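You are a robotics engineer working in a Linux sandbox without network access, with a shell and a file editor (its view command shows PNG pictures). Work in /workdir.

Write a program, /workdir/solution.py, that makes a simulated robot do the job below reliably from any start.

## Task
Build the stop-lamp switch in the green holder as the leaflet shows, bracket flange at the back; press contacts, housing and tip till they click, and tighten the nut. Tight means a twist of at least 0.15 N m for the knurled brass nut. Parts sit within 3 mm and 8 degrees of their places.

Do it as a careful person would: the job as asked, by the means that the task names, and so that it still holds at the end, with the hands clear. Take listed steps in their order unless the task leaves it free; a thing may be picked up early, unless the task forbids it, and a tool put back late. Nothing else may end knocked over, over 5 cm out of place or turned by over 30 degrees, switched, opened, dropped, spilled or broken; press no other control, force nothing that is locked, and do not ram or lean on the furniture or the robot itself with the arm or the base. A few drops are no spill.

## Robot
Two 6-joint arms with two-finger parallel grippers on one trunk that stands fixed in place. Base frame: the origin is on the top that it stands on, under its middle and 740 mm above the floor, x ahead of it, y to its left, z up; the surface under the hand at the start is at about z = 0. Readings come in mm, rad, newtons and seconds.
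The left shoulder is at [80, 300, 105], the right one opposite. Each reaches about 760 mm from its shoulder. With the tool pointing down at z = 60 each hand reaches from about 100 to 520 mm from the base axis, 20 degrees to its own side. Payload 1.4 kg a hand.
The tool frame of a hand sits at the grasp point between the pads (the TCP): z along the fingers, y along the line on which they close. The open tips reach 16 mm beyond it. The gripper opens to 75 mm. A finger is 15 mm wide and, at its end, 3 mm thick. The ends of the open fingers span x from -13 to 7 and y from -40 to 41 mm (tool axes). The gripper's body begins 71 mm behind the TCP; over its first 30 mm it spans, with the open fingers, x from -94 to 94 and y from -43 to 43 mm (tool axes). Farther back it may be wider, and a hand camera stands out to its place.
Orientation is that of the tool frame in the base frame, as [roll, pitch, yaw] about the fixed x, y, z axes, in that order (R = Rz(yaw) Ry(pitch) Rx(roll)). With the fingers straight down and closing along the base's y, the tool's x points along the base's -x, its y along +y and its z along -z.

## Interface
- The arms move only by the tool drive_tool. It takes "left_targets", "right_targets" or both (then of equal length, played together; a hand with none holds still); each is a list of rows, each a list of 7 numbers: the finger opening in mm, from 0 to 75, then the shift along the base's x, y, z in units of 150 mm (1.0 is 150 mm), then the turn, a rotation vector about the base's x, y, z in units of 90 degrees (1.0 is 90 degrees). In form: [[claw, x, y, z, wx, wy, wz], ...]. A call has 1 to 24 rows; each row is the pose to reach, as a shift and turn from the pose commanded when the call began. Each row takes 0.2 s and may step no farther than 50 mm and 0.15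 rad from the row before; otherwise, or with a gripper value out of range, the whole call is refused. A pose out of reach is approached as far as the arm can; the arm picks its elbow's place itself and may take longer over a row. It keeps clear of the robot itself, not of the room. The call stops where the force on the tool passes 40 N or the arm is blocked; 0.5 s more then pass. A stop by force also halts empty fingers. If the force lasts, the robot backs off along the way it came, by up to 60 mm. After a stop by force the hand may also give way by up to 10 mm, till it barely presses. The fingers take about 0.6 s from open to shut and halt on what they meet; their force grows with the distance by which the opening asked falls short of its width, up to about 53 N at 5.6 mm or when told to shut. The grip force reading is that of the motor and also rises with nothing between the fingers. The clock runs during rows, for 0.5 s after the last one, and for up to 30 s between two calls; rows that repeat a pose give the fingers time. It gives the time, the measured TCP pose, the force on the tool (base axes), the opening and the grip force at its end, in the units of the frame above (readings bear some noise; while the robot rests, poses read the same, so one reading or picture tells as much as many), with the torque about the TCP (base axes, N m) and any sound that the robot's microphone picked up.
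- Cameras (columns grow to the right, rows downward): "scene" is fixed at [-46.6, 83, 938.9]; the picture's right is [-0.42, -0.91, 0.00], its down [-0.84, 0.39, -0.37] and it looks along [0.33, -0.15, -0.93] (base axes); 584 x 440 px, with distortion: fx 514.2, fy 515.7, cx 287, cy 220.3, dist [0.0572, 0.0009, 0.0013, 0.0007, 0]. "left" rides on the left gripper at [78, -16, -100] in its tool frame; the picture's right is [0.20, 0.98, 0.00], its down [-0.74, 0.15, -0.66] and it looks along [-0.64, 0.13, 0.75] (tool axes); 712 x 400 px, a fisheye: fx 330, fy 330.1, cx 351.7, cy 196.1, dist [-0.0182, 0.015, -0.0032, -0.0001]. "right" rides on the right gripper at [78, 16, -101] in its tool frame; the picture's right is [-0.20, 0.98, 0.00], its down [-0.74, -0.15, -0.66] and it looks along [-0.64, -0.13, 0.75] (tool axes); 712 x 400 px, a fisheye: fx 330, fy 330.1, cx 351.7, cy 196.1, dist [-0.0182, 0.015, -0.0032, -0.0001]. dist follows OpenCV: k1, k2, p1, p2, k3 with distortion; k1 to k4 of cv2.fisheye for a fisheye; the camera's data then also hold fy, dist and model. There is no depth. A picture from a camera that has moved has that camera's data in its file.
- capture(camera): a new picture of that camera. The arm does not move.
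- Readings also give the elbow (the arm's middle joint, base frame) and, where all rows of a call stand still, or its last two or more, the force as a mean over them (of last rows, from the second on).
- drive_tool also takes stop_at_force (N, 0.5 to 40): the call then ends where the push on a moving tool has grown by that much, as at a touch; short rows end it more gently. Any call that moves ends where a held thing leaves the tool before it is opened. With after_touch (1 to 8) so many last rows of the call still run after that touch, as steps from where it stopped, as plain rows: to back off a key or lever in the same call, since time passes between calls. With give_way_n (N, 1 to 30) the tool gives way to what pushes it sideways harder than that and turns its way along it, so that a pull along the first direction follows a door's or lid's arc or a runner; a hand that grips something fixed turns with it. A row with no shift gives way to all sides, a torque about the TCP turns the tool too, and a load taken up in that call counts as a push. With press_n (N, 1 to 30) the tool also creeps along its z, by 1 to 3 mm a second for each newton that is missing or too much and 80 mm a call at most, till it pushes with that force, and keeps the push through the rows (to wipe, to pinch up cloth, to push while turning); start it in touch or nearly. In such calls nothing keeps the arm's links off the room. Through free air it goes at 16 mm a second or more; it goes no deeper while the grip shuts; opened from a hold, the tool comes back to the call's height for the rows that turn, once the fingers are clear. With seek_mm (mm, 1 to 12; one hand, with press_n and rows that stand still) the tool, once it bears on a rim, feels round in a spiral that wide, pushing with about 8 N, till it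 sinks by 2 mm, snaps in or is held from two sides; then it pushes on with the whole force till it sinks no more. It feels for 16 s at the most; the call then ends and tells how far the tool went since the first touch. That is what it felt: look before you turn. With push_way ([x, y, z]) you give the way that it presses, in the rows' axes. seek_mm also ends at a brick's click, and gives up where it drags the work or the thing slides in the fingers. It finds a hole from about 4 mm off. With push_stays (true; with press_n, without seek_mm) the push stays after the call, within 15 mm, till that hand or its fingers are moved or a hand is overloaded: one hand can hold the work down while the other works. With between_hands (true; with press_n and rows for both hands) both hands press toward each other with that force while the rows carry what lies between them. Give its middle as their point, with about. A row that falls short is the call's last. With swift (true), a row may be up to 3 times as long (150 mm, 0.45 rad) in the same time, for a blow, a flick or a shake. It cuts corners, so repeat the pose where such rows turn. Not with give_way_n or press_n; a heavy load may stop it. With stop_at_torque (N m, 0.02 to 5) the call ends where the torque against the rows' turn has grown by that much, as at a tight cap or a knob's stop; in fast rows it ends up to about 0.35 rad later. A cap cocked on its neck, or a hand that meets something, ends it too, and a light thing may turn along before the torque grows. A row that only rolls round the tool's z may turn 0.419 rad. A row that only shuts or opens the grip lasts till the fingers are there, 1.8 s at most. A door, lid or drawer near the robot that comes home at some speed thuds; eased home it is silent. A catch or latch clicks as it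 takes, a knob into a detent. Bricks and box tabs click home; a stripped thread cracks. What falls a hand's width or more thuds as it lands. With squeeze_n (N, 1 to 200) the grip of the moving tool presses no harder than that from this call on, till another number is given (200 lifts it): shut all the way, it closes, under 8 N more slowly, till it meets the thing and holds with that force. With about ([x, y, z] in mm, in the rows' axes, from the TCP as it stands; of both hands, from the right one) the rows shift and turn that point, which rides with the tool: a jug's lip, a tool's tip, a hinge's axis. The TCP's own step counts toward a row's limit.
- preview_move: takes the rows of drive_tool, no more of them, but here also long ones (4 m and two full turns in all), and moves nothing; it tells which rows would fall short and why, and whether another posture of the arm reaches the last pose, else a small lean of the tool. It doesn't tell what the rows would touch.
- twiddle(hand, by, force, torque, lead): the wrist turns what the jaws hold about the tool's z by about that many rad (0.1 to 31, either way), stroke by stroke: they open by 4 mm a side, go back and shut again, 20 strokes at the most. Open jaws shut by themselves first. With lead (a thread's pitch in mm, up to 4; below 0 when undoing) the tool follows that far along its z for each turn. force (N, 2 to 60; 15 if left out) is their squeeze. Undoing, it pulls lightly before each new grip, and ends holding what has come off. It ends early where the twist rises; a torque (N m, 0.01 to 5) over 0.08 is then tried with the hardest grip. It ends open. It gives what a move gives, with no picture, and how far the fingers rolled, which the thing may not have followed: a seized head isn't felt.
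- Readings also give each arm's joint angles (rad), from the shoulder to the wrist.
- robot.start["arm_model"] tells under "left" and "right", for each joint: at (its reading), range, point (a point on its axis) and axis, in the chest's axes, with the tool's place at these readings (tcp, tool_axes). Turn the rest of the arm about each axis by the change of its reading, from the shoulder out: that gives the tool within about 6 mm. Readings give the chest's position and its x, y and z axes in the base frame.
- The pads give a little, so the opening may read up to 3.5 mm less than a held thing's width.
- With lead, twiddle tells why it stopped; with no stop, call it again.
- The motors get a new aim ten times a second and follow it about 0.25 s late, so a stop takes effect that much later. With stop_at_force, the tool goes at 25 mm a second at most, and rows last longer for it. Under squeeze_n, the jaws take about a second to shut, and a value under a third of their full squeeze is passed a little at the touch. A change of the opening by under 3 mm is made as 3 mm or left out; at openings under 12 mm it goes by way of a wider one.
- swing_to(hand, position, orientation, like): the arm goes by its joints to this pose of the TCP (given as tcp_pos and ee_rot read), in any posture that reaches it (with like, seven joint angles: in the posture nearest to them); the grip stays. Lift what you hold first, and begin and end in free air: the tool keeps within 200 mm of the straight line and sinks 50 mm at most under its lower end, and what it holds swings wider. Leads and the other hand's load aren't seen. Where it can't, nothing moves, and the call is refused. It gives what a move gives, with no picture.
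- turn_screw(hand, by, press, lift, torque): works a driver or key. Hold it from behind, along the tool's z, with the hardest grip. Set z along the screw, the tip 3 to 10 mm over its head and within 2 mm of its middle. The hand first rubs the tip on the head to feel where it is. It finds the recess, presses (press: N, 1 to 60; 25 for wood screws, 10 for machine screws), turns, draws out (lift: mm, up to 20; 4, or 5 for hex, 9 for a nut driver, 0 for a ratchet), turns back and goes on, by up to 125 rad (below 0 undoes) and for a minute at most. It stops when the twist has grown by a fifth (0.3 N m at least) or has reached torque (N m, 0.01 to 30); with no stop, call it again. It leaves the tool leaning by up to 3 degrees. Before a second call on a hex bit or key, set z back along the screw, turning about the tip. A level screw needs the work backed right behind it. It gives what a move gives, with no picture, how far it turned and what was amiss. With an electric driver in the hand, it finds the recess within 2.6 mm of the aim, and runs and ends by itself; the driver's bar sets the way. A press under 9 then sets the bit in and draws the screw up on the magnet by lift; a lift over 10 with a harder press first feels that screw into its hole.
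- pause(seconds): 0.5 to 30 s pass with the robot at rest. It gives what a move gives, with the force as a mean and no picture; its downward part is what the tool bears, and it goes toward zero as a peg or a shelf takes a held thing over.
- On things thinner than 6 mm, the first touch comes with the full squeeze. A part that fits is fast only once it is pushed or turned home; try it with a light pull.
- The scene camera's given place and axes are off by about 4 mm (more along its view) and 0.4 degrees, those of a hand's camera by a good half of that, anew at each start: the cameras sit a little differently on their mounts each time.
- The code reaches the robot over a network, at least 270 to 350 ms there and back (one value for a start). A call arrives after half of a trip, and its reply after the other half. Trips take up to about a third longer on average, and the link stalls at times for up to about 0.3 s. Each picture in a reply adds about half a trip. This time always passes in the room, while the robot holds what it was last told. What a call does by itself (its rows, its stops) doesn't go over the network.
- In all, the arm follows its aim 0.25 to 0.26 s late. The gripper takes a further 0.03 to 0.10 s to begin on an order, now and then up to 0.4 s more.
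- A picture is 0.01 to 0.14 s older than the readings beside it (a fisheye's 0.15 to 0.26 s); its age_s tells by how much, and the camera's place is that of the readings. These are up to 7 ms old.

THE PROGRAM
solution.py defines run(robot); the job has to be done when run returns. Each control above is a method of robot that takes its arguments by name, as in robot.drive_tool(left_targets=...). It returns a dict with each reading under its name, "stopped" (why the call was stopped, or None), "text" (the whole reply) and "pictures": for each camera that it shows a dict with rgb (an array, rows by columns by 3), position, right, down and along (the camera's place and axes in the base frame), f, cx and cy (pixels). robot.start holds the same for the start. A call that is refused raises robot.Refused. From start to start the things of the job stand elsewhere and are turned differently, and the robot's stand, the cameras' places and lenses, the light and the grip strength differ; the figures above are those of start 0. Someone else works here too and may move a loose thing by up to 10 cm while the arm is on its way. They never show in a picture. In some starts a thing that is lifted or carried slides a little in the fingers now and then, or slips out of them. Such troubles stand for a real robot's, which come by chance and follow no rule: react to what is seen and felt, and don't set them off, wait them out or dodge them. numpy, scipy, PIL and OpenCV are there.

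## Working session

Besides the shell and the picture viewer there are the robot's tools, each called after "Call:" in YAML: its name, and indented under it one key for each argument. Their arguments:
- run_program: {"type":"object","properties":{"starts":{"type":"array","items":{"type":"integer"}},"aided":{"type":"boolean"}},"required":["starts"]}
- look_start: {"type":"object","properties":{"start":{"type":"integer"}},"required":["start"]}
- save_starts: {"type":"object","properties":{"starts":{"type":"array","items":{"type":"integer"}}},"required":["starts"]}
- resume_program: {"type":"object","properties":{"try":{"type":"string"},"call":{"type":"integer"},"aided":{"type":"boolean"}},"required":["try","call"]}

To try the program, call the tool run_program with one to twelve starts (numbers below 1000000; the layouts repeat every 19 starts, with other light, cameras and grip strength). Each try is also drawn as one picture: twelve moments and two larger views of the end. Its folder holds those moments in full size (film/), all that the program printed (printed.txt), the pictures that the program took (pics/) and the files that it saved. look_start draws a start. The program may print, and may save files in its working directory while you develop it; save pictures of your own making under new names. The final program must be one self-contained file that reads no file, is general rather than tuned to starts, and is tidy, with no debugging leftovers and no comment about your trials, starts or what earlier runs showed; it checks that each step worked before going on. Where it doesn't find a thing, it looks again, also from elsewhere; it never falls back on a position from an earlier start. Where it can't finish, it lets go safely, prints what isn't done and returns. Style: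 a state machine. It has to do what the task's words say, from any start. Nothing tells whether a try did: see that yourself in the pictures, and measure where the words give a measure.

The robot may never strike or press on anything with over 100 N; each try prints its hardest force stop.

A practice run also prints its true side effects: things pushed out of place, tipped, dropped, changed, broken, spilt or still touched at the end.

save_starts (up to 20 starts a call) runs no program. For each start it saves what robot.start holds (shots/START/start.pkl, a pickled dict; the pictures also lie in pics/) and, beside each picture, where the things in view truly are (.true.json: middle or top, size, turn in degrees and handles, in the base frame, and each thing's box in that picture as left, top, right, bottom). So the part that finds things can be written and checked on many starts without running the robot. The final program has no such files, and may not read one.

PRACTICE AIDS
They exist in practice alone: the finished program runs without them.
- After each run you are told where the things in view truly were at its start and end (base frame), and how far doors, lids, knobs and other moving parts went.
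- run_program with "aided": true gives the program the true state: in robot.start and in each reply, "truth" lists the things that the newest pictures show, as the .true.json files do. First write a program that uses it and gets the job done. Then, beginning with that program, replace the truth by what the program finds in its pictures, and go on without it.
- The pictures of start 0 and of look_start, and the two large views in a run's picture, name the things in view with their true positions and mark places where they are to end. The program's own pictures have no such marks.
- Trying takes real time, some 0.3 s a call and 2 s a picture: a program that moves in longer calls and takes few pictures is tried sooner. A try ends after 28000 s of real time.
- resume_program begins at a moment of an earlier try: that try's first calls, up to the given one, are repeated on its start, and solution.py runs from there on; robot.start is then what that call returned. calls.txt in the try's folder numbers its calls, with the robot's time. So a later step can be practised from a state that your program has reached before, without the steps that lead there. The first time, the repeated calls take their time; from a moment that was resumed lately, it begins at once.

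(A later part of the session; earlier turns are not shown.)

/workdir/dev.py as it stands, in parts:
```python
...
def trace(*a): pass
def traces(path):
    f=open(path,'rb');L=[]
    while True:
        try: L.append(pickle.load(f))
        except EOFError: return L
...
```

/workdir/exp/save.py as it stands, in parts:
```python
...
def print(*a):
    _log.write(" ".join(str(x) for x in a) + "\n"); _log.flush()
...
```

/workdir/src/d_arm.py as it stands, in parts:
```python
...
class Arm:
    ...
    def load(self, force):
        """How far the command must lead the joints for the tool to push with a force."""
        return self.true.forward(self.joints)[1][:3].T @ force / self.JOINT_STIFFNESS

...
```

View /workdir/v/a.png

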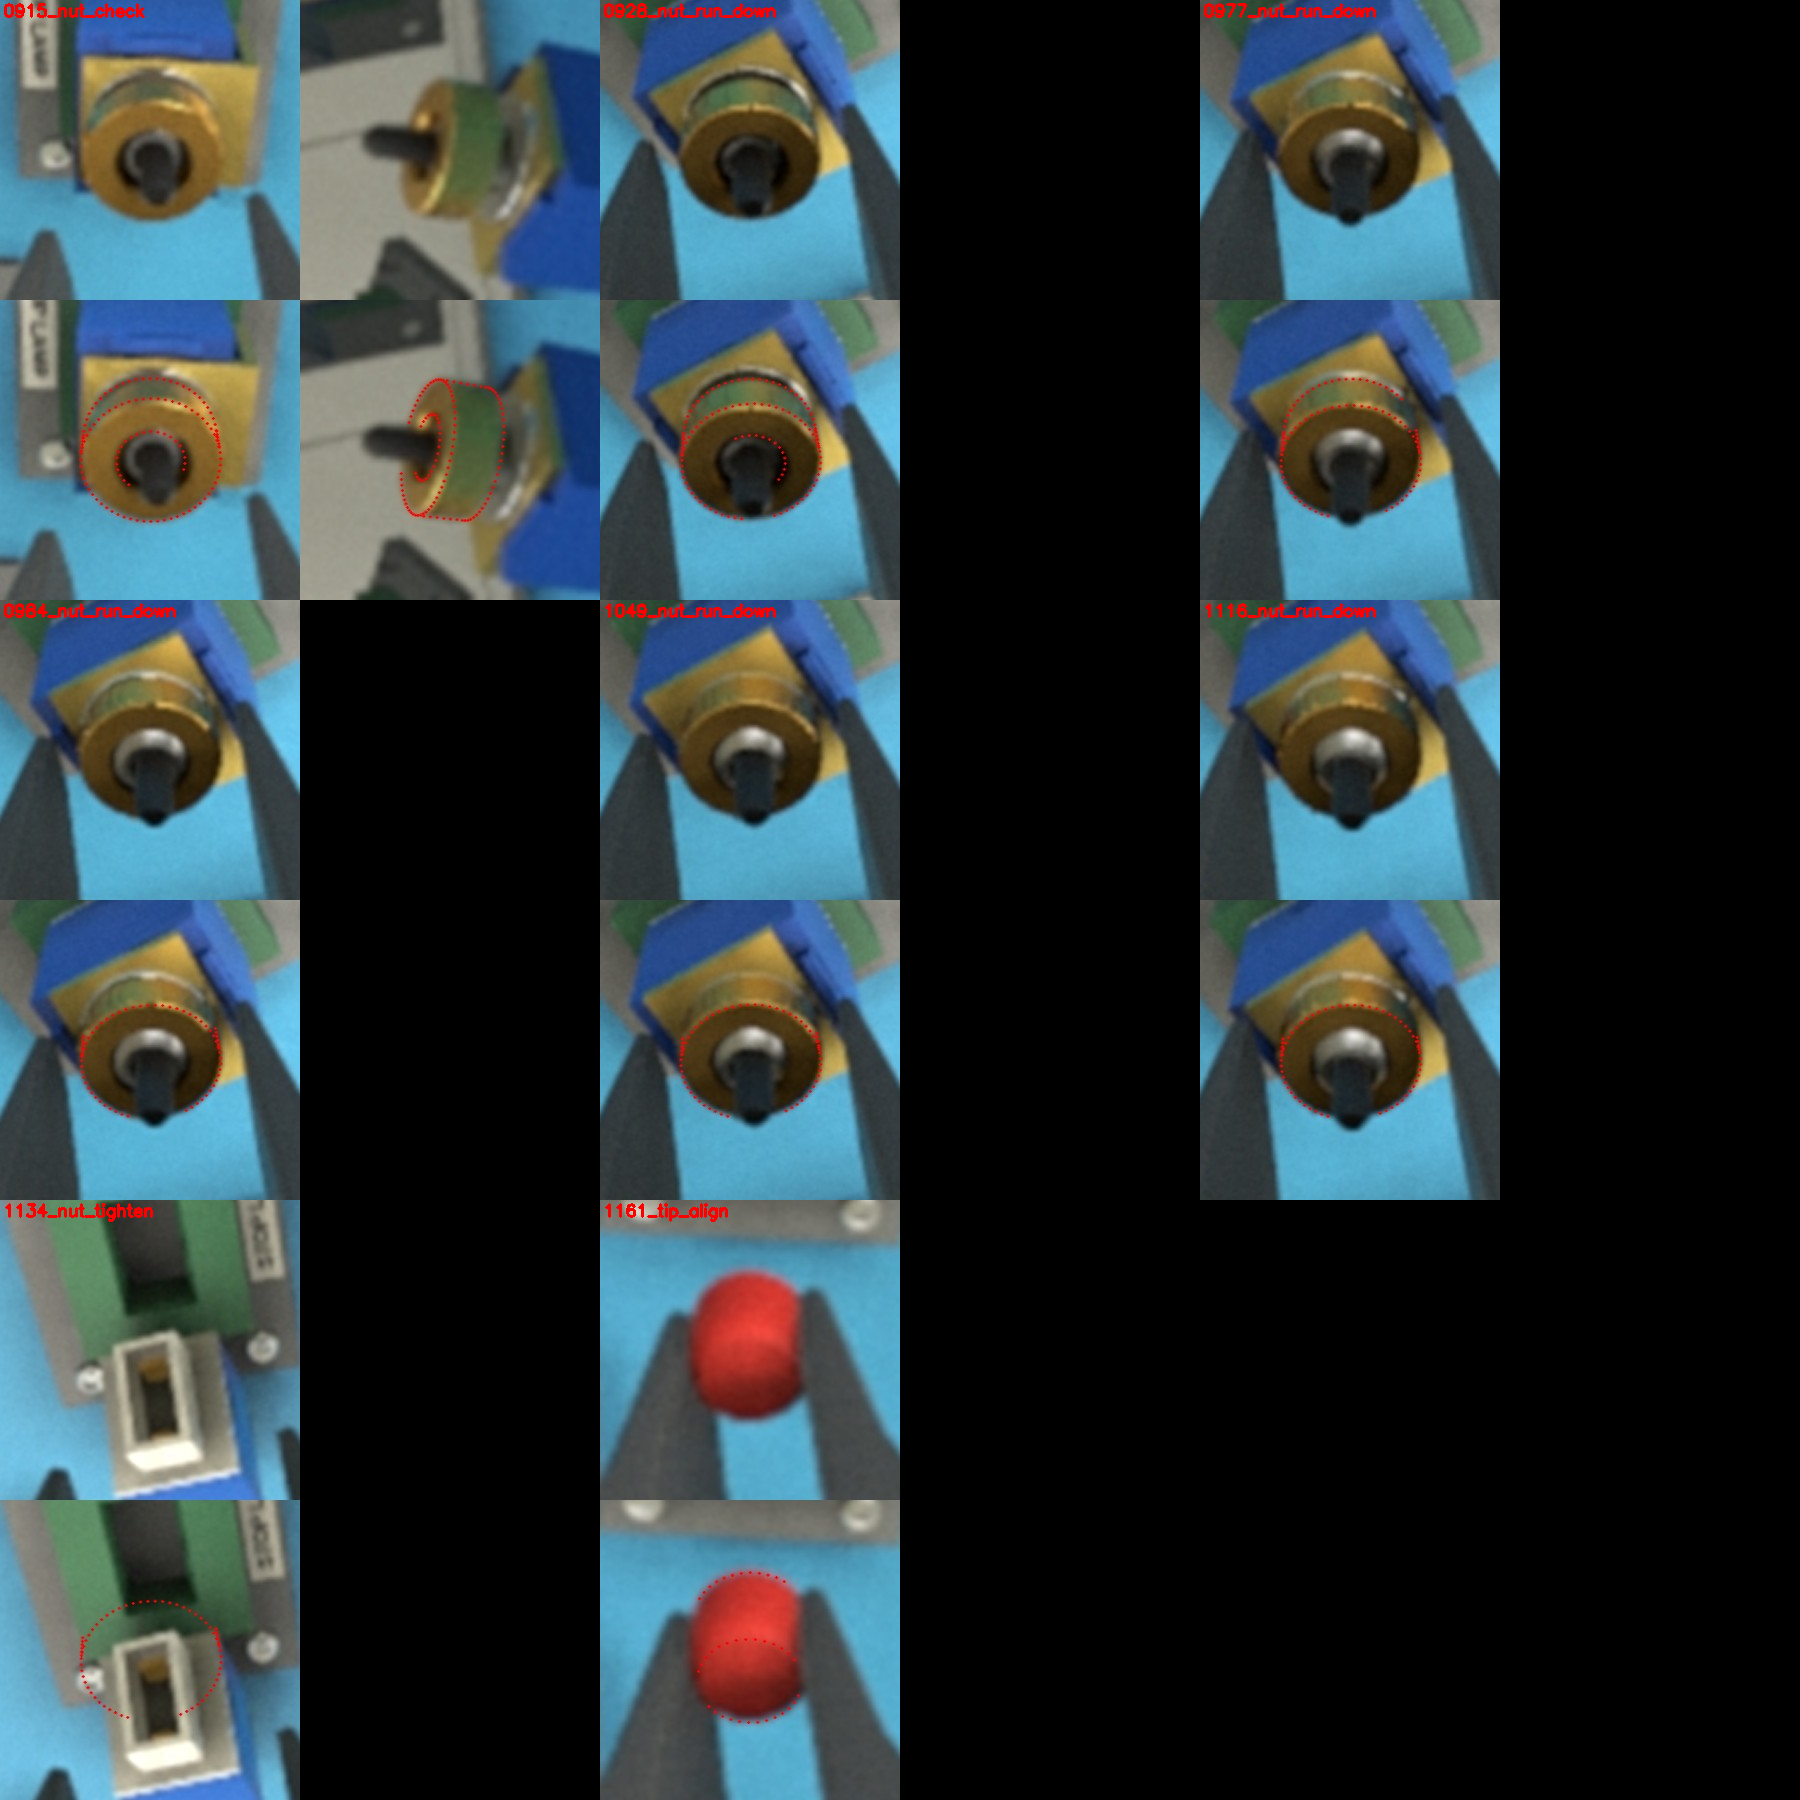

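```bash
cd /workdir && python3 - <<'E'
import pickle,numpy as np
np.set_printoptions(precision=1,suppress=True,linewidth=200)
tr=pickle.load(open('runs/034_start80/trace.pkl','rb'))
print(type(tr),len(tr)); print(tr[0] if not isinstance(tr,dict) else list(tr)[:3])
E
grep -n "def traces" -A18 dev.py; sed -n '/^class Arm/,$p' src/d_arm.py
```

```text
<class 'dict'> 8
['call', 'side', 'state']
12:def traces(path):
13-    f=open(path,'rb');L=[]
14-    while True:
15-        try: L.append(pickle.load(f))
16-        except EOFError: return L
17-def plot(series,w=1200,h=190,step=5):
18-    im=np.full((h,w,3),255,np.uint8);lo=min(np.min(s) for s,_ in series);hi=max(np.max(s) for s,_ in series)
19-    Y=lambda v:h-6-(v-lo)/(hi-lo+1e-9)*(h-12)
20-    for g in np.arange(np.ceil(lo/step)*step,hi,step): cv2.line(im,(0,int(Y(g))),(w,int(Y(g))),(200,200,200) if g else (120,120,120),1)
21-    for s,c in series:
22-        P=np.int32(np.c_[np.linspace(6,w-6,len(s)),Y(np.array(s))]*8);cv2.polylines(im,[P],False,c,1,cv2.LINE_AA,3)
23-        for p in P: cv2.circle(im,tuple(map(int,p)),14,c,-1,cv2.LINE_AA,3)
24-    im[-1]=0;return im
25-def bundle(make, p0, obs, free_pose=(0.6,0.01), it=6, reaches=(3,2.5,2,1.6,1.6,1.6), sd=1.0):
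26-    """obs: list of (views, place, others); fits params of make(params)->Shape (same point count not needed)."""
27-    p=np.array(p0,float); places=[o[1] for o in obs]
28-    for reach in reaches:
29-        S=make(p); rows=[];rhs=[];n=len(p);N=n+6*len(obs)
30-        D=[]
class Arm:
    """One arm: where its hand truly is, what it was last told, and its moves."""

    FRICTION = np.array([1, 4, 2.5, 6.5, 7.5, 8]) * 1e-3
    MOST_LAG = np.array([25, 35, 40, 45, 40, 45]) * 1e-3
    JOINT_STIFFNESS = np.array([300, 420, 280, 15, 15, 15]) * 1e3
    READ_NOISE = 1.5e-3
    MARGIN = 0.04
    LEAST_BEND = 0.7

    def __init__(self, robot, side):
        self.robot, self.side, self.reply = robot, side, robot.start
        self.sign = 1 if side == "right" else -1
        self.told, self.true = Chain(robot.start, side), Chain(robot.start, side)
        self.true.errors = np.zeros(len(Chain.SPREAD))
        self.true.limits[2, 0] = self.LEAST_BEND
        self.base = self.told.points[0]
        self.palm = palm_shape(self.sign)
        lens = np.array([[-0.2031, -0.7385, -0.643], [0.9792, -0.1533, -0.1332], [0, -0.6565, 0.7543]])
        if side == "left":
            lens = np.diag([1, -1, 1]) @ lens @ np.diag([-1, 1, 1])
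        self.mount = pose([78.2, 16.2 * self.sign, -98.5], Rotation.from_matrix(lens).as_matrix())
        self.read = self.told.home.copy()
        self.command = self.read.copy()
        self.bias, self.way, self.jitter = np.zeros((3, 6))
        self.grip, self.opening = 75.0, 75.0
        self.sightings, self.sounds = [], ""

    @property
    def joints(self):
        return self.read + self.bias

    @property
    def tool(self):
        return self.true.forward(self.joints)[0]

    @property
    def force(self):
        return np.array(self.reply[self.side + "_contact_force"], float)

    @property
    def twist(self):
        """The torque about the vertical that the tool meets."""
        return float(self.reply[self.side + "_wrist_torque"][2])

    def solids(self, tool=None, opening=None):
        tool = self.tool if tool is None else tool
        places = finger_places(self.opening if opening is None else opening)
        return [(FINGER, tool @ place) for place in places] + [(self.palm, tool)]

    def balls(self, joints):
        """Centres of the balls, with BALL_RADII, that cover the links from the shoulder to the wrist."""
        _, axes, points = self.true.links(self.true.actual(joints))
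        shoulder, elbow, wrist, cross, flange = points[1:] + np.r_[self.true.errors[15:], 0]
        ahead = unit(wrist - elbow)
        crest = elbow + 30 * ahead + 55 * np.cross(ahead, axes[2])
        shares = np.linspace(0, 1, 6)[:, None]
        return np.vstack([shoulder + shares * (elbow - shoulder), crest + shares * (wrist - crest),
                          cross, cross - 36 * self.sign * axes[4], flange])

    def reach(self, tool, joints=None):
        """The joint angles that truly bring the tool to a pose, or None."""
        if joints is None and self.true.room(self.true.guess(tool)) < -0.2:
            return None
        joints = self.true.solve(tool, joints)
        return joints if self.true.room(joints) > self.MARGIN else None

    def attitude(self, point, spin, lean=0.0, tilt=0.0):
        """A tool orientation, told against the line from the arm's base to a point."""
        return (turn(Z * heading(point - self.base)) @ turn(-Y * lean) @ turn(X * tilt)
                @ turn(Z * spin) @ FINGERS_DOWN)

    # ------------------------------------------------------------------------ seeing

    def take(self, reply):
        self.reply = reply
        self.sounds += str(reply.get("heard") or "")
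        self.opening = float(reply[self.side + "_opening"])
        angles = np.array(reply[self.side + "_joint angles"], float)[JOINTS]
        tool = pose(reply[self.side + "_tcp_pos"],
                    Rotation.from_euler("xyz", reply[self.side + "_ee_rot"]).as_matrix())
        solved = self.told.solve(tool, angles)
        self.read = angles if solved is None else (angles + solved) / 2
        return reply

    def look(self):
        """A picture from the hand's camera, placed by the calibrated readings."""
        view = View(self.robot.capture(camera=self.side)["pictures"][self.side])
        view.arm, view.joints = self, self.read.copy()
        view.pose = self.tool @ self.mount
        view.hand = self.solids(inverse(self.mount))[:2] + [(CARRIAGE, inverse(self.mount))]
        return view

    def fit_mount(self, views):
        """Finds the camera's seat on the hand from the fingers in (view, opening) pairs."""
        def gather(place, reach, afresh):
            terms = []
            for view, opening in views:
                view.pose, view.hand = place, []
                fingers = [(FINGER, at) for at in finger_places(opening)]
                for (_, at), other in zip(fingers, fingers[::-1]):
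                    world, offsets, weights, slopes, clear = edge_terms(view, at, *view.seen_edges(FINGER, at, [other]), reach)
                    terms.append((world, offsets, weights, -slopes, clear))
            return terms

        ray = unit(TIP * Z - self.mount[:3, 3])
        starts = [shifted(self.mount, depth * ray + [0, y, z])
                  for depth in (-7, 0, 7) for y in (-3, 0, 3) for z in (-4, 0, 4)]
        fit = max((solve_pose(start, self.mount, stiffness(5, 0.003), gather, WIDE) for start in starts),
                  key=lambda fit: fit.agreement)
        self.mount = fit.pose
        return fit.agreement

    def calibrate(self):
        """Fits the chain's errors to all sightings of the fixtures."""
        for robust in (np.inf, 60, 25, 25):
            normal = np.diag(1 / Chain.SPREAD ** 2)
            pull = -normal @ self.true.errors
            for joints, camera, information in self.sightings:
                tool, jacobian = self.true.forward(joints)
                lever = np.eye(6)
                lever[:3, 3:] = np.cross(np.eye(3), camera[:3, 3] - tool[:3, 3]).T
                slopes = lever @ np.c_[jacobian, jacobian[:, 1:4] * jacobian[2, 1:4] / 300,
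                                       np.kron(np.eye(2), tool[:3, :3]), np.eye(6)[:, :2]]
                play = slopes[:, :6] * self.READ_NOISE
                weight = np.linalg.inv(np.linalg.inv(information + stiffness(50, 1)) + play @ play.T
                                       + np.linalg.inv(stiffness(0.15, 0.0005)))
                miss = gap(camera, tool @ self.mount)
                weight = weight / (1 + miss @ weight @ miss / robust)
                normal, pull = normal + slopes.T @ weight @ slopes, pull + slopes.T @ weight @ miss
            self.true.errors = self.true.errors + np.linalg.solve(normal, pull)
        self.bias = np.zeros(6)

    def learn(self, view, information):
        """Takes the hand's pose from a view whose camera was fitted to the fixtures."""
        if all(np.abs(view.joints - sighting[0]).max() > 0.1 for sighting in self.sightings):
            self.sightings.append((view.joints, view.pose, information))
            self.calibrate()
        joints = self.true.solve(view.pose @ inverse(self.mount), self.joints)
        if joints is not None and np.array_equal(view.joints, self.read):
            self.bias = joints - self.read

    def correct(self, shift):
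        """Takes note that the hand is somewhat off the place where it was thought to be."""
        self.bias = self.bias + np.linalg.lstsq(self.true.forward(self.joints)[1], np.r_[shift, 0, 0, 0], rcond=1e-5)[0]

    # ------------------------------------------------------------------------ moving

    def rows(self, commands):
        origin = self.told.plain(self.command)[0]
        steps = [gap(self.told.plain(command)[0], origin) for command in commands]
        return [[float(v) for v in (self.grip, *step[:3] / 150, *step[3:] / (np.pi / 2))] for step in steps]

    def send(self, commands, **options):
        """Plays joint commands as rows; raises Stopped if the robot ends the move early."""
        low, high = self.told.limits[:, 0] + 0.004, self.told.limits[:, 1] - 0.004
        commands = [np.clip(command, low, high) for command in commands]
        for first in range(0, len(commands), 22):
            batch = commands[first:first + 22]
            reply = self.take(self.robot.drive_tool(**{self.side + "_targets": self.rows(batch)}, **options))
            trace(self, batch)  # dev
            moves, self.command = np.abs(batch[-1] - self.command).max() > 0.01, batch[-1]
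            amiss = reply["stopped"] or next((key for key in reply if "out of reach" in key or ("leant" in key and moves)), None)
            if amiss:
                self.forget_command()
                raise Stopped(amiss)

    def forget_command(self):
        self.command, self.way, self.jitter = self.read.copy(), np.zeros(6), np.zeros(6)

    def spread(self, commands, pace):
        """Fills in rows between the commands, so that no row is longer than pace."""
        rows, last = [], self.command
        for command in commands:
            moves = np.array([self.told.plain(last + share * (command - last))[1] @ (command - last)
                              for share in (0, 0.5, 1)])
            count = int(np.ceil(max(np.linalg.norm(moves[:, :3], axis=1).max() / pace,
                                    np.linalg.norm(moves[:, 3:], axis=1).max() / 0.13,
                                    np.abs(command - last)[:3].max() / 0.1, 1e-3)))
            rows += [last + (command - last) * (i + 1) / count for i in range(count)]
            last = command
        return rows

    def travel(self, waypoints, pace=36):
        """Goes through joint waypoints in free air."""
        self.bias, self.jitter = np.zeros((2, 6))
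        for a, b in zip([self.command] + waypoints, waypoints):
            self.way = np.where(np.abs(b - a) > 2 * self.FRICTION, np.sign(b - a), self.way)
        rows = self.spread(waypoints, pace)
        self.send(rows + [rows[-1]])
        if (np.abs(self.command - self.read) > self.MOST_LAG).any():
            note("anchor", self.side, ((self.command - self.read) * 1e3).round(1), self.reply["text"][-300:])  # dev
            self.forget_command()

    def line(self, tool, stride):
        """Joint waypoints along the straight line to a pose, as far as it is within reach."""
        waypoints = [self.joints - self.jitter]
        origin = self.true.forward(waypoints[0])[0]
        step = gap(tool, origin)
        count = int(np.ceil(max(norm(step[:3]) / stride, norm(step[3:]) / 0.1, 1e-3)))
        for index in range(count):
            joints = self.true.solve(nudged(origin, step * (index + 1) / count), waypoints[-1])
            if self.true.room(joints) < 0:
                break
            waypoints.append(joints)
        return waypoints

    def glide(self, tool, trust=0.6, stride=4):
        """Goes straight to a pose near by, leading each joint across its friction where it turns.

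        The arm jitters round its aim, so the next move makes up for only a share of the miss.
        """
        waypoints = self.line(tool, stride)
        rows, lead, mark = [], self.command - waypoints[0], waypoints[0]
        for joints in waypoints[1:]:
            moved = ((joints - mark) * self.way > 0) | (np.abs(joints - mark) > 0.2 * self.FRICTION)
            way = np.where(moved, np.sign(joints - mark), self.way)
            lead = lead + (way - self.way) * self.FRICTION
            self.way, mark = way, np.where(moved, joints, mark)
            rows.append(mark + lead)
        if rows:
            rows = self.spread(rows, 45)
            self.send(rows + [rows[-1]])
            self.jitter = (1 - trust) * (self.joints - mark)

    def miss(self, tool, point):
        """How far a point that rides with the tool is from where a tool pose would put it."""
        return carry(tool, point) - carry(self.tool, point)

    def settle(self, tool, tolerance=0.7):
        """Goes to a pose again and again till the fingertips rest close to it; gives their miss."""
        held_up = 0
        for trust in (0.7, 0.5, 0.5, 0.4, 0.4, 0.4):
            miss = self.miss(tool, TIP * Z)
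            held_up = held_up + 1 if miss[2] < -1.6 else 0
            if held_up > 2 or (norm(miss) < tolerance and norm(gap(tool, self.tool)[3:]) < 0.025):
                break
            self.glide(tool, trust)
            tolerance += 0.04
        return self.miss(tool, TIP * Z)

    def lower(self, tool, point, first, last, stride, trust=0.0, slack=2.15):
        """Sinks from one height above a pose to another; False where a point of the tool is held up.

        Misses are made up for only while the tool is still above the pose.
        """
        count, lag = int(np.ceil(max(0, first - last) / stride)), 0.0
        for height in np.linspace(last, first, count + 1)[::-1]:
            aim = shifted(tool, height * Z)
            self.glide(nudged(aim, self.yielding(min(0, 0.8 - lag))), trust * (height > 0.5))
            moved(pose(carry(aim, point)), pose(carry(self.tool, point)), self.force)  # dev
            lag = -self.miss(aim, point)[2]
            if lag + 0.25 * np.clip(self.force[2], 0, 6) > slack:
                return False
        return True

    def draw(self, rise):
        """Pulls the tool straight up in short steps, for a thing in a slot; False if that holds it back.

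        A thing that sticks is eased and pulled again for as long as it comes.
        """
        start, height, eased = self.tool, 0.0, -9.0
        while height > eased + 0.7:
            eased, lag = height, 0.0
            for _ in range(5):
                aim = shifted(start, (height + min(13, 6 + 0.7 * lag)) * Z)
                self.glide(nudged(aim, self.yielding(lag + 1.5)), 0.0)
                moved(aim, self.tool, self.force)  # dev
                height, lag = self.tool[2, 3] - start[2, 3], max(0, aim[2, 3] - self.tool[2, 3])
                if height > rise and lag < 7:
                    return True
            self.glide(shifted(start, (height - 2) * Z), 0.0)
            height = self.tool[2, 3] - start[2, 3]
        return False

    def load(self, force):
        """How far the command must lead the joints for the tool to push with a force."""
        return self.true.forward(self.joints)[1][:3].T @ force / self.JOINT_STIFFNESS

    def yielding(self, lag):
        """How far aside the aim has to lie for a tool that lags below it to pull straight up."""
        give = self.true.forward(self.joints)[1] @ self.load(Z)
        return give * [1, 1, 0, 1, 1, 1] * lag / give[2]

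    def set_grip(self, opening, **options):
        self.grip = float(np.clip(opening, 0, 75))
        self.send([self.command] * 3, **options)
```

```bash
cd /workdir && python3 - <<'E'
from dev import *
np.set_printoptions(precision=1,suppress=True,linewidth=200)
T=traces('runs/034_start80/trace.pkl')
print({k:(type(v).__name__) for k,v in T[0].items()})
for t in T:
    if 1108<=t['call']<=1134 or 1043<=t['call']<=1054 or 978<=t['call']<=989:
        print(t['call'],t['state'],*[ (np.round(t[k],1) if not isinstance(t[k],(str,dict,list)) else '') for k in t if k in('opening','force','grip')], t['tool'][:3,3] if 'tool' in t else '')
E
sed -n '1110,1136p' runs/034_start80/calls.txt | cut -c1-200; grep -n "BRACKET\|^NUT\|^WASHER\|^HOUSING" -A3 src/c_models.py | head -60
```

```text
{'call': 'int', 'side': 'str', 'state': 'str', 'before': 'ndarray', 'batch': 'ndarray', 'read': 'ndarray', 'way': 'ndarray', 'reply': 'dict'}
978 run_down 
979 run_down 
980 run_down 
981 run_down 
982 run_down 
983 run_down 
985 tighten 
986 tighten 
987 tighten 
988 tighten 
989 tighten 
1043 tighten 
1044 run_down 
1045 run_down 
1046 run_down 
1047 run_down 
1048 run_down 
1050 tighten 
1051 tighten 
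1052 tighten 
1053 tighten 
1054 tighten 
1108 tighten 
1109 run_down 
1110 run_down 
1111 run_down 
1112 run_down 
1113 run_down 
1114 run_down 
1115 run_down 
1117 tighten 
1118 tighten 
1119 tighten 
1120 tighten 
1121 tighten 
1122 tighten 
1123 tighten 
1124 tighten 
1125 tighten 
1126 tighten 
1127 tighten 
1128 tighten 
1129 tighten 
1130 tighten 
1131 tighten 
1132 tighten 
1133 tighten 
1110 2022.8 s drive_tool
1111 2024.0 s drive_tool
1112 2025.3 s drive_tool
1113 2027.5 s drive_tool
1114 2032.8 s drive_tool
1115 2034.5 s drive_tool
1116 2034.8 s capture
1117 2040.5 s drive_tool
1118 2041.5 s drive_tool
1119 2043.1 s drive_tool
1120 2044.6 s drive_tool
1121 2046.2 s drive_tool
1122 2047.6 s drive_tool
1123 2048.8 s drive_tool
1124 2050.1 s drive_tool
1125 2051.3 s drive_tool
1126 2052.6 s drive_tool
1127 2053.8 s drive_tool
1128 2055.1 s drive_tool
1129 2056.3 s drive_tool
1130 2057.6 s drive_tool
1131 2058.8 s drive_tool
1132 2060.4 s drive_tool
1133 2063.6 s drive_tool
1134 2064.0 s capture
1135 2068.6 s drive_tool
1136 2069.0 s capture
276:BRACKET_POINTS = [(20.7, 0, 0), (21.3, 0, -2), (17, 0, -2), (19, 0, 1), (15, 0, 1), (9, 0, 1), (17, 0, -12)]
277-KINDS = {
278-    "base": Kind(base_shape(), "white", 2, (0, 0, 13), [(X, 28.1, on_axis(17.5, 13)), (Y, 34, on_axis(17.5, 13))]),
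279-    "contact": Kind(contact_shape(), "yellow", 2, (0, 0, 16.2), [(X, 9.8, on_axis(24.5)), (Z, 28, on_axis(14))], thin=(Y, 1)),
--
286:                    [(Y, 26, BRACKET_POINTS), (-Y, 26, BRACKET_POINTS), (X, 32, [(2, 8, 1), (2, -8, 1)])]),
287-    "washer": Kind(washer_shape(), "grey", 0, (0, 0, 1), [(X, 23.8, on_axis(1))], flips=True, thin=(Z, 2)),
288-    "nut": Kind(nut_shape(), "yellow", 0, (0, 0, 4.4), [(X, 23.9, on_axis(6, 4.4)), (Z, 8.8, on_axis(4.4))], flips=True),
289-    "tip": Kind(tip_shape(), "red", 0, (0, 0, 6), [(X, 13.2, on_axis(7.5, 6)), (Z, 11.6, on_axis(5.8))],
```

```bash
cd /workdir && python3 - <<'E'
from dev import *
T=traces('runs/034_start80/trace.pkl')
for t in T:
    if 1108<=t['call']<=1135 or 1043<=t['call']<=1054 or 978<=t['call']<=989:
        r=t['reply']; print(t['call'],t['state'],r['right_tcp_pos'],np.round(np.degrees(r['right_ee_rot'][2])),r['right_opening'],r['right_gripper_force'],r['right_contact_force'],r['right_wrist_torque'][2],r.get('heard') or '')
E
grep -n "def bracket_shape" -A12 src/c_models.py; grep -n "def nut_shape" -A8 src/c_models.py;  grep -n "def finger_shape\|^FINGER\|^TIP" -A6 src/c_models.py | head -50; grep -h "stroke" runs/03[34]_start*/log.txt runs/027_start*/log.txt | awk '{printf "%s ", $3} $3<39.5{c++} ' | fold -w 200 | head -20
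```

```text
978 run_down [310.5, -61.3, 83.8] -78.0 32.9 0.1 [3.0, 2.7, 0.9] -0.04 
979 run_down [311.8, -60.7, 83.9] -77.0 32.9 0.1 [3.6, 2.4, 0.9] -0.01 
980 run_down [311.3, -61.7, 84.7] -80.0 32.9 0.1 [-3.0, -2.5, -1.4] 0.02 
981 run_down [310.5, -62.3, 84.5] -81.0 22.6 9.2 [-0.8, -0.3, 0.4] 0.05 
982 run_down [315.0, -68.2, 87.8] 160.0 22.6 9.4 [2.8, 1.7, 0.9] 0.11 
983 run_down [315.5, -68.2, 88.1] 160.0 32.5 0.1 [2.4, 1.4, -0.3] 0.02 
985 tighten [311.0, -60.8, 83.9] -78.0 32.5 0.1 [1.9, 1.9, -0.3] 0.01 
986 tighten [311.6, -60.7, 83.9] -77.0 32.5 0.0 [1.1, 1.8, -1.4] -0.02 
987 tighten [311.2, -61.9, 84.5] -80.0 32.5 0.0 [-1.8, -2.2, -0.9] 0.03 
988 tighten [311.0, -62.2, 84.5] -81.0 22.6 50.2 [0.0, 0.4, 3.4] 0.04 
989 tighten [311.0, -62.2, 84.2] -82.0 22.6 49.8 [-3.4, -2.1, -0.6] 0.05 
1043 tighten [315.3, -67.3, 86.7] 171.0 32.5 0.0 [1.1, 1.2, 0.3] 0.03 
1044 run_down [312.4, -61.3, 83.1] -78.0 32.5 0.0 [-0.2, -0.3, -0.6] 0.0 
1045 run_down [311.4, -62.2, 82.8] -80.0 32.5 0.2 [2.4, 2.8, 2.2] 0.01 
1046 run_down [310.8, -63.0, 82.8] -81.0 22.8 11.5 [-1.3, -1.8, 0.2] 0.03 
1047 run_down [314.9, -67.4, 86.7] 160.0 22.6 11.0 [3.3, 1.5, 0.7] 0.09 
1048 run_down [314.6, -67.1, 87.7] 160.0 32.7 0.1 [3.7, 2.4, 1.6] 0.03 
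1050 tighten [311.3, -61.3, 82.6] -78.0 32.7 0.0 [2.5, 2.2, 1.8] -0.02 
1051 tighten [312.0, -60.9, 82.5] -77.0 32.7 0.0 [2.8, 2.8, 0.4] -0.05 
1052 tighten [310.4, -62.2, 82.2] -80.0 32.7 0.9 [0.4, 0.9, -0.7] -0.02 
1053 tighten [310.1, -61.9, 82.4] -80.0 22.3 49.9 [1.6, 0.6, 2.1] 0.01 
1054 tighten [310.3, -62.9, 82.4] -82.0 22.3 50.1 [-2.5, -2.8, 0.9] 0.0 
1108 tighten [315.3, -66.5, 85.6] 172.0 33.3 0.0 [2.2, 2.5, 0.7] -0.03 
1109 run_down [311.6, -60.1, 83.1] -77.0 33.3 0.1 [2.6, 2.2, 0.1] 0.0 
1110 run_down [312.2, -60.6, 82.4] -80.0 33.3 0.0 [-1.8, -2.2, -0.6] 0.03 
1111 run_down [311.2, -59.9, 83.0] -80.0 33.3 0.2 [0.6, 1.3, -0.6] 0.01 
1112 run_down [310.9, -61.6, 82.7] -81.0 33.4 0.1 [-1.1, -0.7, -1.4] 0.03 
1113 run_down [310.7, -61.3, 83.4] -81.0 22.8 8.5 [-1.8, -2.0, -0.6] 0.04 
1114 run_down [310.3, -67.0, 86.2] 161.0 23.6 12.7 [2.1, 2.6, 0.0] 0.16 
1115 run_down [312.4, -66.8, 87.0] 160.0 32.5 0.0 [-1.2, -0.1, -1.2] 0.02 
1117 tighten [310.9, -74.8, 82.6] -78.0 32.5 0.1 [2.3, -0.7, 3.1] -0.09 
1118 tighten [310.9, -74.1, 83.2] -78.0 32.5 0.1 [3.2, -0.9, 3.8] -0.11 
1119 tighten [311.0, -70.5, 83.3] -81.0 32.5 0.0 [-1.9, -5.6, 4.5] -0.11 
1120 tighten [310.8, -68.6, 83.5] -81.0 32.5 0.1 [-1.5, -6.1, 7.3] -0.05 
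1121 tighten [310.8, -68.2, 83.8] -81.0 27.1 49.5 [1.0, -3.8, 9.2] -0.13 
1122 tighten [311.0, -68.7, 83.3] -82.0 27.0 49.4 [-2.9, -6.1, 8.5] -0.03 
1123 tighten [310.2, -68.9, 82.8] -84.0 27.0 49.5 [-2.5, -6.3, 9.8] 0.06 
1124 tighten [309.9, -68.7, 82.9] -85.0 27.0 49.1 [-2.9, -6.6, 7.7] 0.12 
1125 tighten [309.6, -68.5, 82.6] -87.0 26.8 48.9 [-1.0, -6.9, 8.7] 0.2 
1126 tighten [310.0, -68.7, 82.7] -88.0 27.0 48.4 [-1.3, -7.9, 7.0] 0.28 
1127 tighten [310.0, -68.7, 82.8] -90.0 27.1 50.6 [-1.9, -5.6, 7.0] 0.37 
1128 tighten [310.0, -68.6, 82.8] -90.0 27.1 50.4 [-1.8, -5.6, 7.6] 0.32 
1129 tighten [309.9, -68.5, 82.9] -90.0 27.1 50.1 [-1.8, -5.2, 8.9] 0.36 
1130 tighten [309.9, -68.4, 82.9] -90.0 27.1 50.1 [-1.3, -4.9, 9.6] 0.38 
1131 tighten [309.9, -68.3, 83.0] -90.0 27.1 50.5 [-2.1, -3.4, 9.6] 0.34 
1132 tighten [310.8, -65.0, 82.6] -92.0 33.3 0.1 [-0.7, -6.1, 8.9] -0.07 
1133 tighten [309.1, -54.1, 113.9] -89.0 33.1 0.0 [-0.9, -0.7, -1.6] 0.01 
1135 take [366.9, 21.2, 85.0] 165.0 21.1 0.0 [-3.8, -2.6, -1.0] 0.04 
114:def bracket_shape():
115-    """The origin lies under the hole; the flange hangs down on the +x side."""
116-    profile = [(-14, 0), (-14, 2), (18, 2), (18, -20.1), (16, -20.1), (16, 0), (-14, 0)]
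117-    shape = Shape(1.2).ring(12, 2)
118-    for y in (-13, 13):
119-        shape.path([(x, y, z) for x, z in profile])
120-    for x, z in profile[:5]:
121-        shape.line((x, -13, z), (x, 13, z))
122-    shape.solid(list(itertools.product((-14, 18), (-13, 13), (0, 2))), "yellow")
123-    return shape.solid(list(itertools.product((16, 18), (-13, 13), (-20.1, 2))), "yellow")
124-
125-
126-def washer_shape():
130:def nut_shape():
131-    return Shape(1.2).cone(23.9, 23.9, 0, 8.8, "yellow").ring(11.7, 8.8)
132-
133-
134-def tip_shape():
135-    shape = Shape(1).cone(13.2, 13.2, 0, 10.5, "red", rims=(0,))
136-    return shape.cone(13.2, 11.2, 10.5, 11.6, "red", rims=(1,)).marks().ring(8.3, 0)
137-
138-
6:TIP, TIP_BACK = 16.0, -4.4
7-
8-
9:def finger_shape():
10-    """The finger on the tool's +y side, shut."""
11-    def inner(x, z):
12-        return np.array([x, -0.3 + 0.047 * (TIP - z), z])
13-
14-    front = [inner(6, z) for z in (TIP, -10.4, -46)]
15-    outer = [p + Y * thick for p, thick in zip(front, (3.25, 6.5, 19.4))]
--
34:FINGER = finger_shape()
35:FINGER_SKIN = np.vstack([FINGER.skin(2)[FINGER.skin(2)[:, 2] > -4], FINGER.skin(6)])
36:FINGER_OUTLINE = Shape(0.3).path([(6, 0, 0), (6, 0, TIP), (TIP_BACK, 0, TIP), (-22.9, 0, -2)]).points
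37-CARRIAGE = Shape(20).box(100, 140, -101, -52, at=(-40, 0))
38-BALL_RADII = np.array([50, 42, 42, 42, 50, 78, 66, 50, 45, 45, 45, 48, 46, 48, 42])
39-
40-
41-def finger_places(opening):
42-    return [pose(Y * opening / 2), MIRROR @ pose(Y * opening / 2)]
--
45:FINGER_ENDS = np.vstack([carry(place, FINGER.corners[0]) for place in finger_places(0)])
46-HAND_ENDS = np.array([(97, 0, -86), (-95, 0, -71), (-95, 0, -47)])
47-
48-
49-# ---------------------------------------------------------------------------- fixtures
50-
51-def holder_shape():
42.83 42.51 41.98 41.42 40.89 40.55 40.18 39.91 39.5 39.16 38.75 38.46 43.0 42.48 41.95 41.59 41.16 40.65 40.43 40.06 39.61 39.57 39.16 38.85 38.54 43.28 42.55 41.75 41.44 41.69 40.68 40.13 39.89 39.3
6 38.92 38.68 38.89 43.81 43.1 43.68 43.26 42.79 41.87 41.81 41.7 41.39 40.09 40.41 40.13 38.6 38.75 38.74 43.16 42.58 42.1 41.64 41.19 40.79 40.49 39.84 39.35 39.0 38.54 38.4 42.04 41.4 40.75 40.3 40
.01 39.56 38.93 39.01 38.18 37.33 36.38 42.25 41.42 40.9 40.22 39.55 39.7 39.59 38.98 38.34 38.18 37.22 43.03 42.63 42.29 41.75 41.24 40.92 40.17 39.9 39.32 39.48 39.1 39.22 44.07 44.38 43.76 43.26 42
.89 42.18 41.52 41.2 40.88 40.8 39.78 39.86 39.86 39.87 39.81 43.48 42.98 42.46 41.98 41.8 41.67 40.59 40.3 40.01 39.93 40.05 39.65 39.75 43.27 42.7 42.14 41.73 41.61 40.97 40.47 40.18 39.89 39.35 38.
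78 38.48 44.02 43.9 43.01 43.1 42.77 42.57 42.36 41.0 41.56 41.07 40.79 40.66 40.56 40.25 40.26 40.3 43.29 42.68 41.98 41.7 41.11 40.91 40.15 39.66 39.29 39.01 39.02 38.41 43.08 42.39 41.97 41.38 40.9
1 40.64 40.03 39.66 39.35 38.99 38.79 38.43 
```

```bash
cd /workdir && grep -v "^\[[0-9]*\] \(take\|register\|move\|press\|host\|weigh\|sight\)" runs/034_start58/log.txt | cut -c1-220 | sed -n '1,70p'
```

```text
[2] right mount 0.73 [  77.86   15.89 -100.97]
[4] left mount 0.72 [ 77.38 -15.22 -97.  ]
[68] == survey base t=120 cpu=8 mem=271
[68] fixture rack [(0.71, 3400, '<-55.1 133.7 -0.1 t0 y0>'), (0.49, 3622, '<-54.7 -134.1 -0.0 t0 y0>'), (0.49, 3621, '<-54.7 -134.1 -0.0 t0 y0>')]
[68] fixture stand [(0.84, 3916, '<-54.6 -134.7 -0.0 t0 y0>'), (0.83, 3916, '<-54.6 -134.7 -0.0 t0 y0>')]
[68] locate housing 1 [(np.float64(0.69), '<-70.6 -8.1 0.0 t0 y125>')]
[68] locate tip 4 [(np.float64(0.8), '<0.0 -243.6 -0.0 t0 y-0>'), (0.17, '<174.4 -112.1 -0.0 t0 y-0>'), (0.06, '<193.4 -124.7 -0.0 t0 y-0>')]
[68] locate base 15 [(np.float64(0.82), '<44.9 37.0 0.0 t0 y159>'), (np.float64(0.39), '<74.5 308.3 0.0 t0 y99>'), (np.float64(0.39), '<-81.6 306.4 0.0 t0 y78>')]
[68] locate right contact 4 [(np.float64(0.82), '<-54.8 138.8 5.9 t0 y0>'), (np.float64(0.79), '<-54.8 138.9 5.9 t0 y0>'), (np.float64(0.69), '<-54.8 176.6 6.0 t0 y0>')]
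[68] locate left contact 2 [(np.float64(0.69), '<-54.8 176.6 6.0 t0 y0>'), (0.15, '<-53.2 96.7 5.9 t0 y0>')]
[68] locate slider 6 [(np.float64(0.85), '<91.7 239.7 0.0 t0 y50>'), (np.float64(0.38), '<-213.2 -37.7 -0.0 t0 y40>'), (np.float64(0.35), '<-216.9 -37.8 -0.0 t0 y41>')]
[68] locate bracket 7 [(np.float64(0.84), '<-206.6 -40.7 7.8 t34 y131>'), (np.float64(0.84), '<-206.6 -40.7 7.8 t34 y131>'), (np.float64(0.28), '<8.8 -96.2 7.8 t34 y-12>')]
[68] locate nut 2 [(np.float64(0.7), '<8.2 -96.5 -0.0 t0 y-0>'), (0.24, '<184.7 -202.5 -0.0 t0 y-0>')]
[68] locate plunger 43 [(np.float64(0.26), '<-75.0 303.0 6.0 t95 y97>'), (np.float64(0.25), '<-28.7 -27.8 29.0 t95 y94>'), (0.25, '<-2.1 17.3 29.0 t95 y5>')]
[68] locate spring 119 [(np.float64(0.65), '<39.5 123.3 -0.2 t0 y-0>'), (np.float64(0.51), '<-9.4 43.1 7.8 t0 y-0>'), (np.float64(0.44), '<-11.2 43.4 7.8 t0 y-0>')]
[68] locate washer 5 [(np.float64(0.88), '<-47.5 -147.7 4.9 t0 y0>'), (np.float64(0.88), '<-47.5 -147.7 4.9 t0 y0>'), (np.float64(0.43), '<-54.6 -155.6 17.0 t0 y0>')]
[68] == find base t=120 cpu=47 mem=287
[68] way 0.2 382 2 {right <44.9 37.0 0.0 t0 y-21> c0.0 lean0 cl69 w34 o43 d0.0 tip[ 0.8  0.  13. ]} {right <-0.0 0.0 11.0 t0 y-0> c0.2 lean0 cl90 w34 o39 d0.0 tip[ 0.8  0.  13. ]}
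[78] shut 33.0 34 32.5
[80] carry {right <-0.0 0.0 11.0 t0 y-0> c0.2 lean0 cl90 w34 o39 d0.0 tip[ 0.8  0.  13. ]}
[85] == insert base t=179 cpu=49 mem=287
[102] sunk to (0.7 -0.7 -0.3 | 0.2 -0.0 0.0)
[106] check base 0.86 0.95 429 (0.2 0.2 -0.1 | -0.2 -0.5 0.3) <0.2 0.2 10.9 t1 y0>
[106] == find rightcontact t=204 cpu=50 mem=287
[106] way 0.4 108 2 {right <-54.8 138.8 5.9 t0 y-180> c0.1 lean8 cl-180 w10 o19 d0.0 tip[ 0.  -1.4 20.1]} {right <0.2 -8.8 15.2 t0 y-180> c0.3 lean8 cl-180 w10 o15 d0.0 tip[ 0.  -1.4 20.1]}
[121] shut 8.2 9.8 58.9
[126] carry {right <0.2 -8.8 15.2 t0 y-180> c0.3 lean8 cl-180 w10 o15 d0.0 tip[ 0.  -1.4 20.1]}
[132] == insert rightcontact t=252 cpu=52 mem=287
[149] sunk to (0.6 -0.4 0.9 | 0.1 -0.3 0.0)
[152] EXTRA drive_tool {'heard': 'snap'}
[157] check right contact 0.83 0.92 90 (0.0 0.0 0.1 | -0.0 -0.7 -0.3) <0.2 -8.7 15.2 t1 y-0>
[157] == find leftcontact t=284 cpu=53 mem=287
[157] way 0.4 114 2 {right <-54.8 176.6 6.0 t0 y-180> c0.1 lean8 cl-180 w10 o19 d0.0 tip[ 0.  -1.4 20.1]} {right <0.1 9.3 15.1 t0 y-180> c0.3 lean8 cl-180 w10 o15 d0.0 tip[ 0.  -1.4 20.1]}
[181] shut 8.5 9.8 45.7
[186] carry {right <0.1 9.3 15.1 t0 y-180> c0.3 lean8 cl-180 w10 o15 d0.0 tip[ 0.  -1.4 20.1]}
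[192] == insert leftcontact t=345 cpu=55 mem=287
[205] sunk to (-0.3 -0.2 8.1 | -0.1 -0.0 -0.4)
[214] sunk to (0.6 -0.7 0.0 | -0.2 0.1 -3.4)
[215] EXTRA drive_tool {'heard': 'snap'}
[220] check left contact 0.75 0.89 99 (0.2 -0.0 0.4 | -0.6 0.3 -0.4) <0.2 9.3 15.5 t1 y-0>
[220] == find spring t=380 cpu=56 mem=287
[220] way 1.4 6344 17 {right <39.5 123.3 -0.2 t0 y-120> c0.0 lean0 cl-120 w8 o17 d0.0 tip[ 0.  -0.8  9.2]} {right <-0.0 0.3 29.1 t0 y-180> c1.4 lean0 cl-180 w8 o13 d4.5 tip[ 0.  -0.8  9.2]}
[231] shut 7.8 8.2 45.1
[233] carry {right <-0.0 0.3 29.1 t0 y-180> c1.4 lean0 cl-180 w8 o13 d4.5 tip[ 0.  -0.8  9.2]}
[239] == insert spring t=424 cpu=60 mem=288
[251] sunk to (-0.7 -0.1 5.2 | -0.1 0.1 -0.1)
[255] check spring 0.64 0.76 109 (-0.3 -0.6 0.2 | 0.2 0.9 -0.0) <-0.1 -0.2 29.3 t1 y-0>
[255] == find slider t=442 cpu=61 mem=288
[255] way 5.6 342 3 {right <91.7 239.7 0.0 t0 y140> c2.3 lean38 cl141 w15 o24 d0.0 tip[ 0.  -3.4  7.9]} {right <0.0 0.4 38.5 t0 y180> c3.4 lean38 cl-180 w15 o20 d0.0 tip[ 0.  -3.4  7.9]}
[265] shut 14.3 15 38.7
[267] carry {right <0.0 0.4 38.5 t0 y180> c3.4 lean38 cl-180 w15 o20 d0.0 tip[ 0.  -3.4  7.9]}
[272] == insert slider t=479 cpu=64 mem=288
[282] stall 0 -1.7
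[294] sunk to (0.7 -0.8 -1.1 | -0.1 0.0 -0.1)
[298] check slider 0.89 1.0 366 (0.2 -0.1 -0.4 | -0.3 -0.4 -1.1) <0.6 0.1 38.1 t0 y-1>
[298] == find plunger t=510 cpu=65 mem=288
[301] locate plunger 0 []
[303] locate plunger 3 [(0.38, '<-38.3 -54.7 14.0 t95 y97>'), (0.15, '<-66.0 -116.4 6.0 t95 y115>'), (0.1, '<-10.2 32.8 6.0 t95 y-3>')]
[305] locate plunger 3 [(0.29, '<152.9 -199.2 6.0 t95 y-92>'), (0.26, '<-60.3 -355.9 5.9 t95 y89>'), (0.16, '<30.4 -45.1 6.0 t95 y-87>')]
[307] locate plunger 3 [(0.18, '<-33.9 70.2 10.8 t95 y-86>'), (0.12, '<-32.1 -42.0 6.0 t95 y85>'), (0.09, '<-18.6 -19.7 6.0 t95 y97>')]
[309] locate plunger 4 [(0.22, '<-36.4 76.8 6.0 t95 y-84>'), (0.19, '<-82.1 -171.6 5.9 t95 y178>'), (0.15, '<-28.3 9.6 6.0 t95 y-2>')]
[311] locate plunger 3 [(0.33, '<115.4 -197.2 5.9 t95 y77>'), (0.19, '<-35.0 -110.5 6.0 t95 y-94>'), (0.16, '<8.0 -47.0 6.0 t95 y-92>')]
[313] locate plunger 7 [(0.26, '<-16.0 36.6 14.0 t95 y96>'), (0.16, '<-71.9 137.3 6.0 t95 y5>'), (0.15, '<-32.5 -33.8 6.0 t95 y179>')]
[315] locate plunger 5 [(0.24, '<-77.3 156.2 10.9 t95 y7>'), (0.22, '<-80.6 -117.5 6.0 t95 y8>'), (0.18, '<-80.4 -91.0 6.0 t95 y6>')]
[318] locate plunger 7 [(0.46, '<-7.4 42.6 14.0 t95 y66>'), (0.27, '<18.0 -27.3 29.0 t95 y-87>'), (0.2, '<-33.7 74.6 10.8 t95 y-84>')]
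[322] leaning 0.55 0.52 <-7.6 43.0 13.3 t94 y59>
[322] inspect plunger 0.55 <-8.1 43.0 14.0 t95 y66>
[322] way inf 21773 202
[322] shove left <45.3 31.4 24.5 t133 y129> [-47.12  19.52   0.  ]
[338] EXTRA drive_tool {'the left forearm leant on something, up to 4 N': ''}
```

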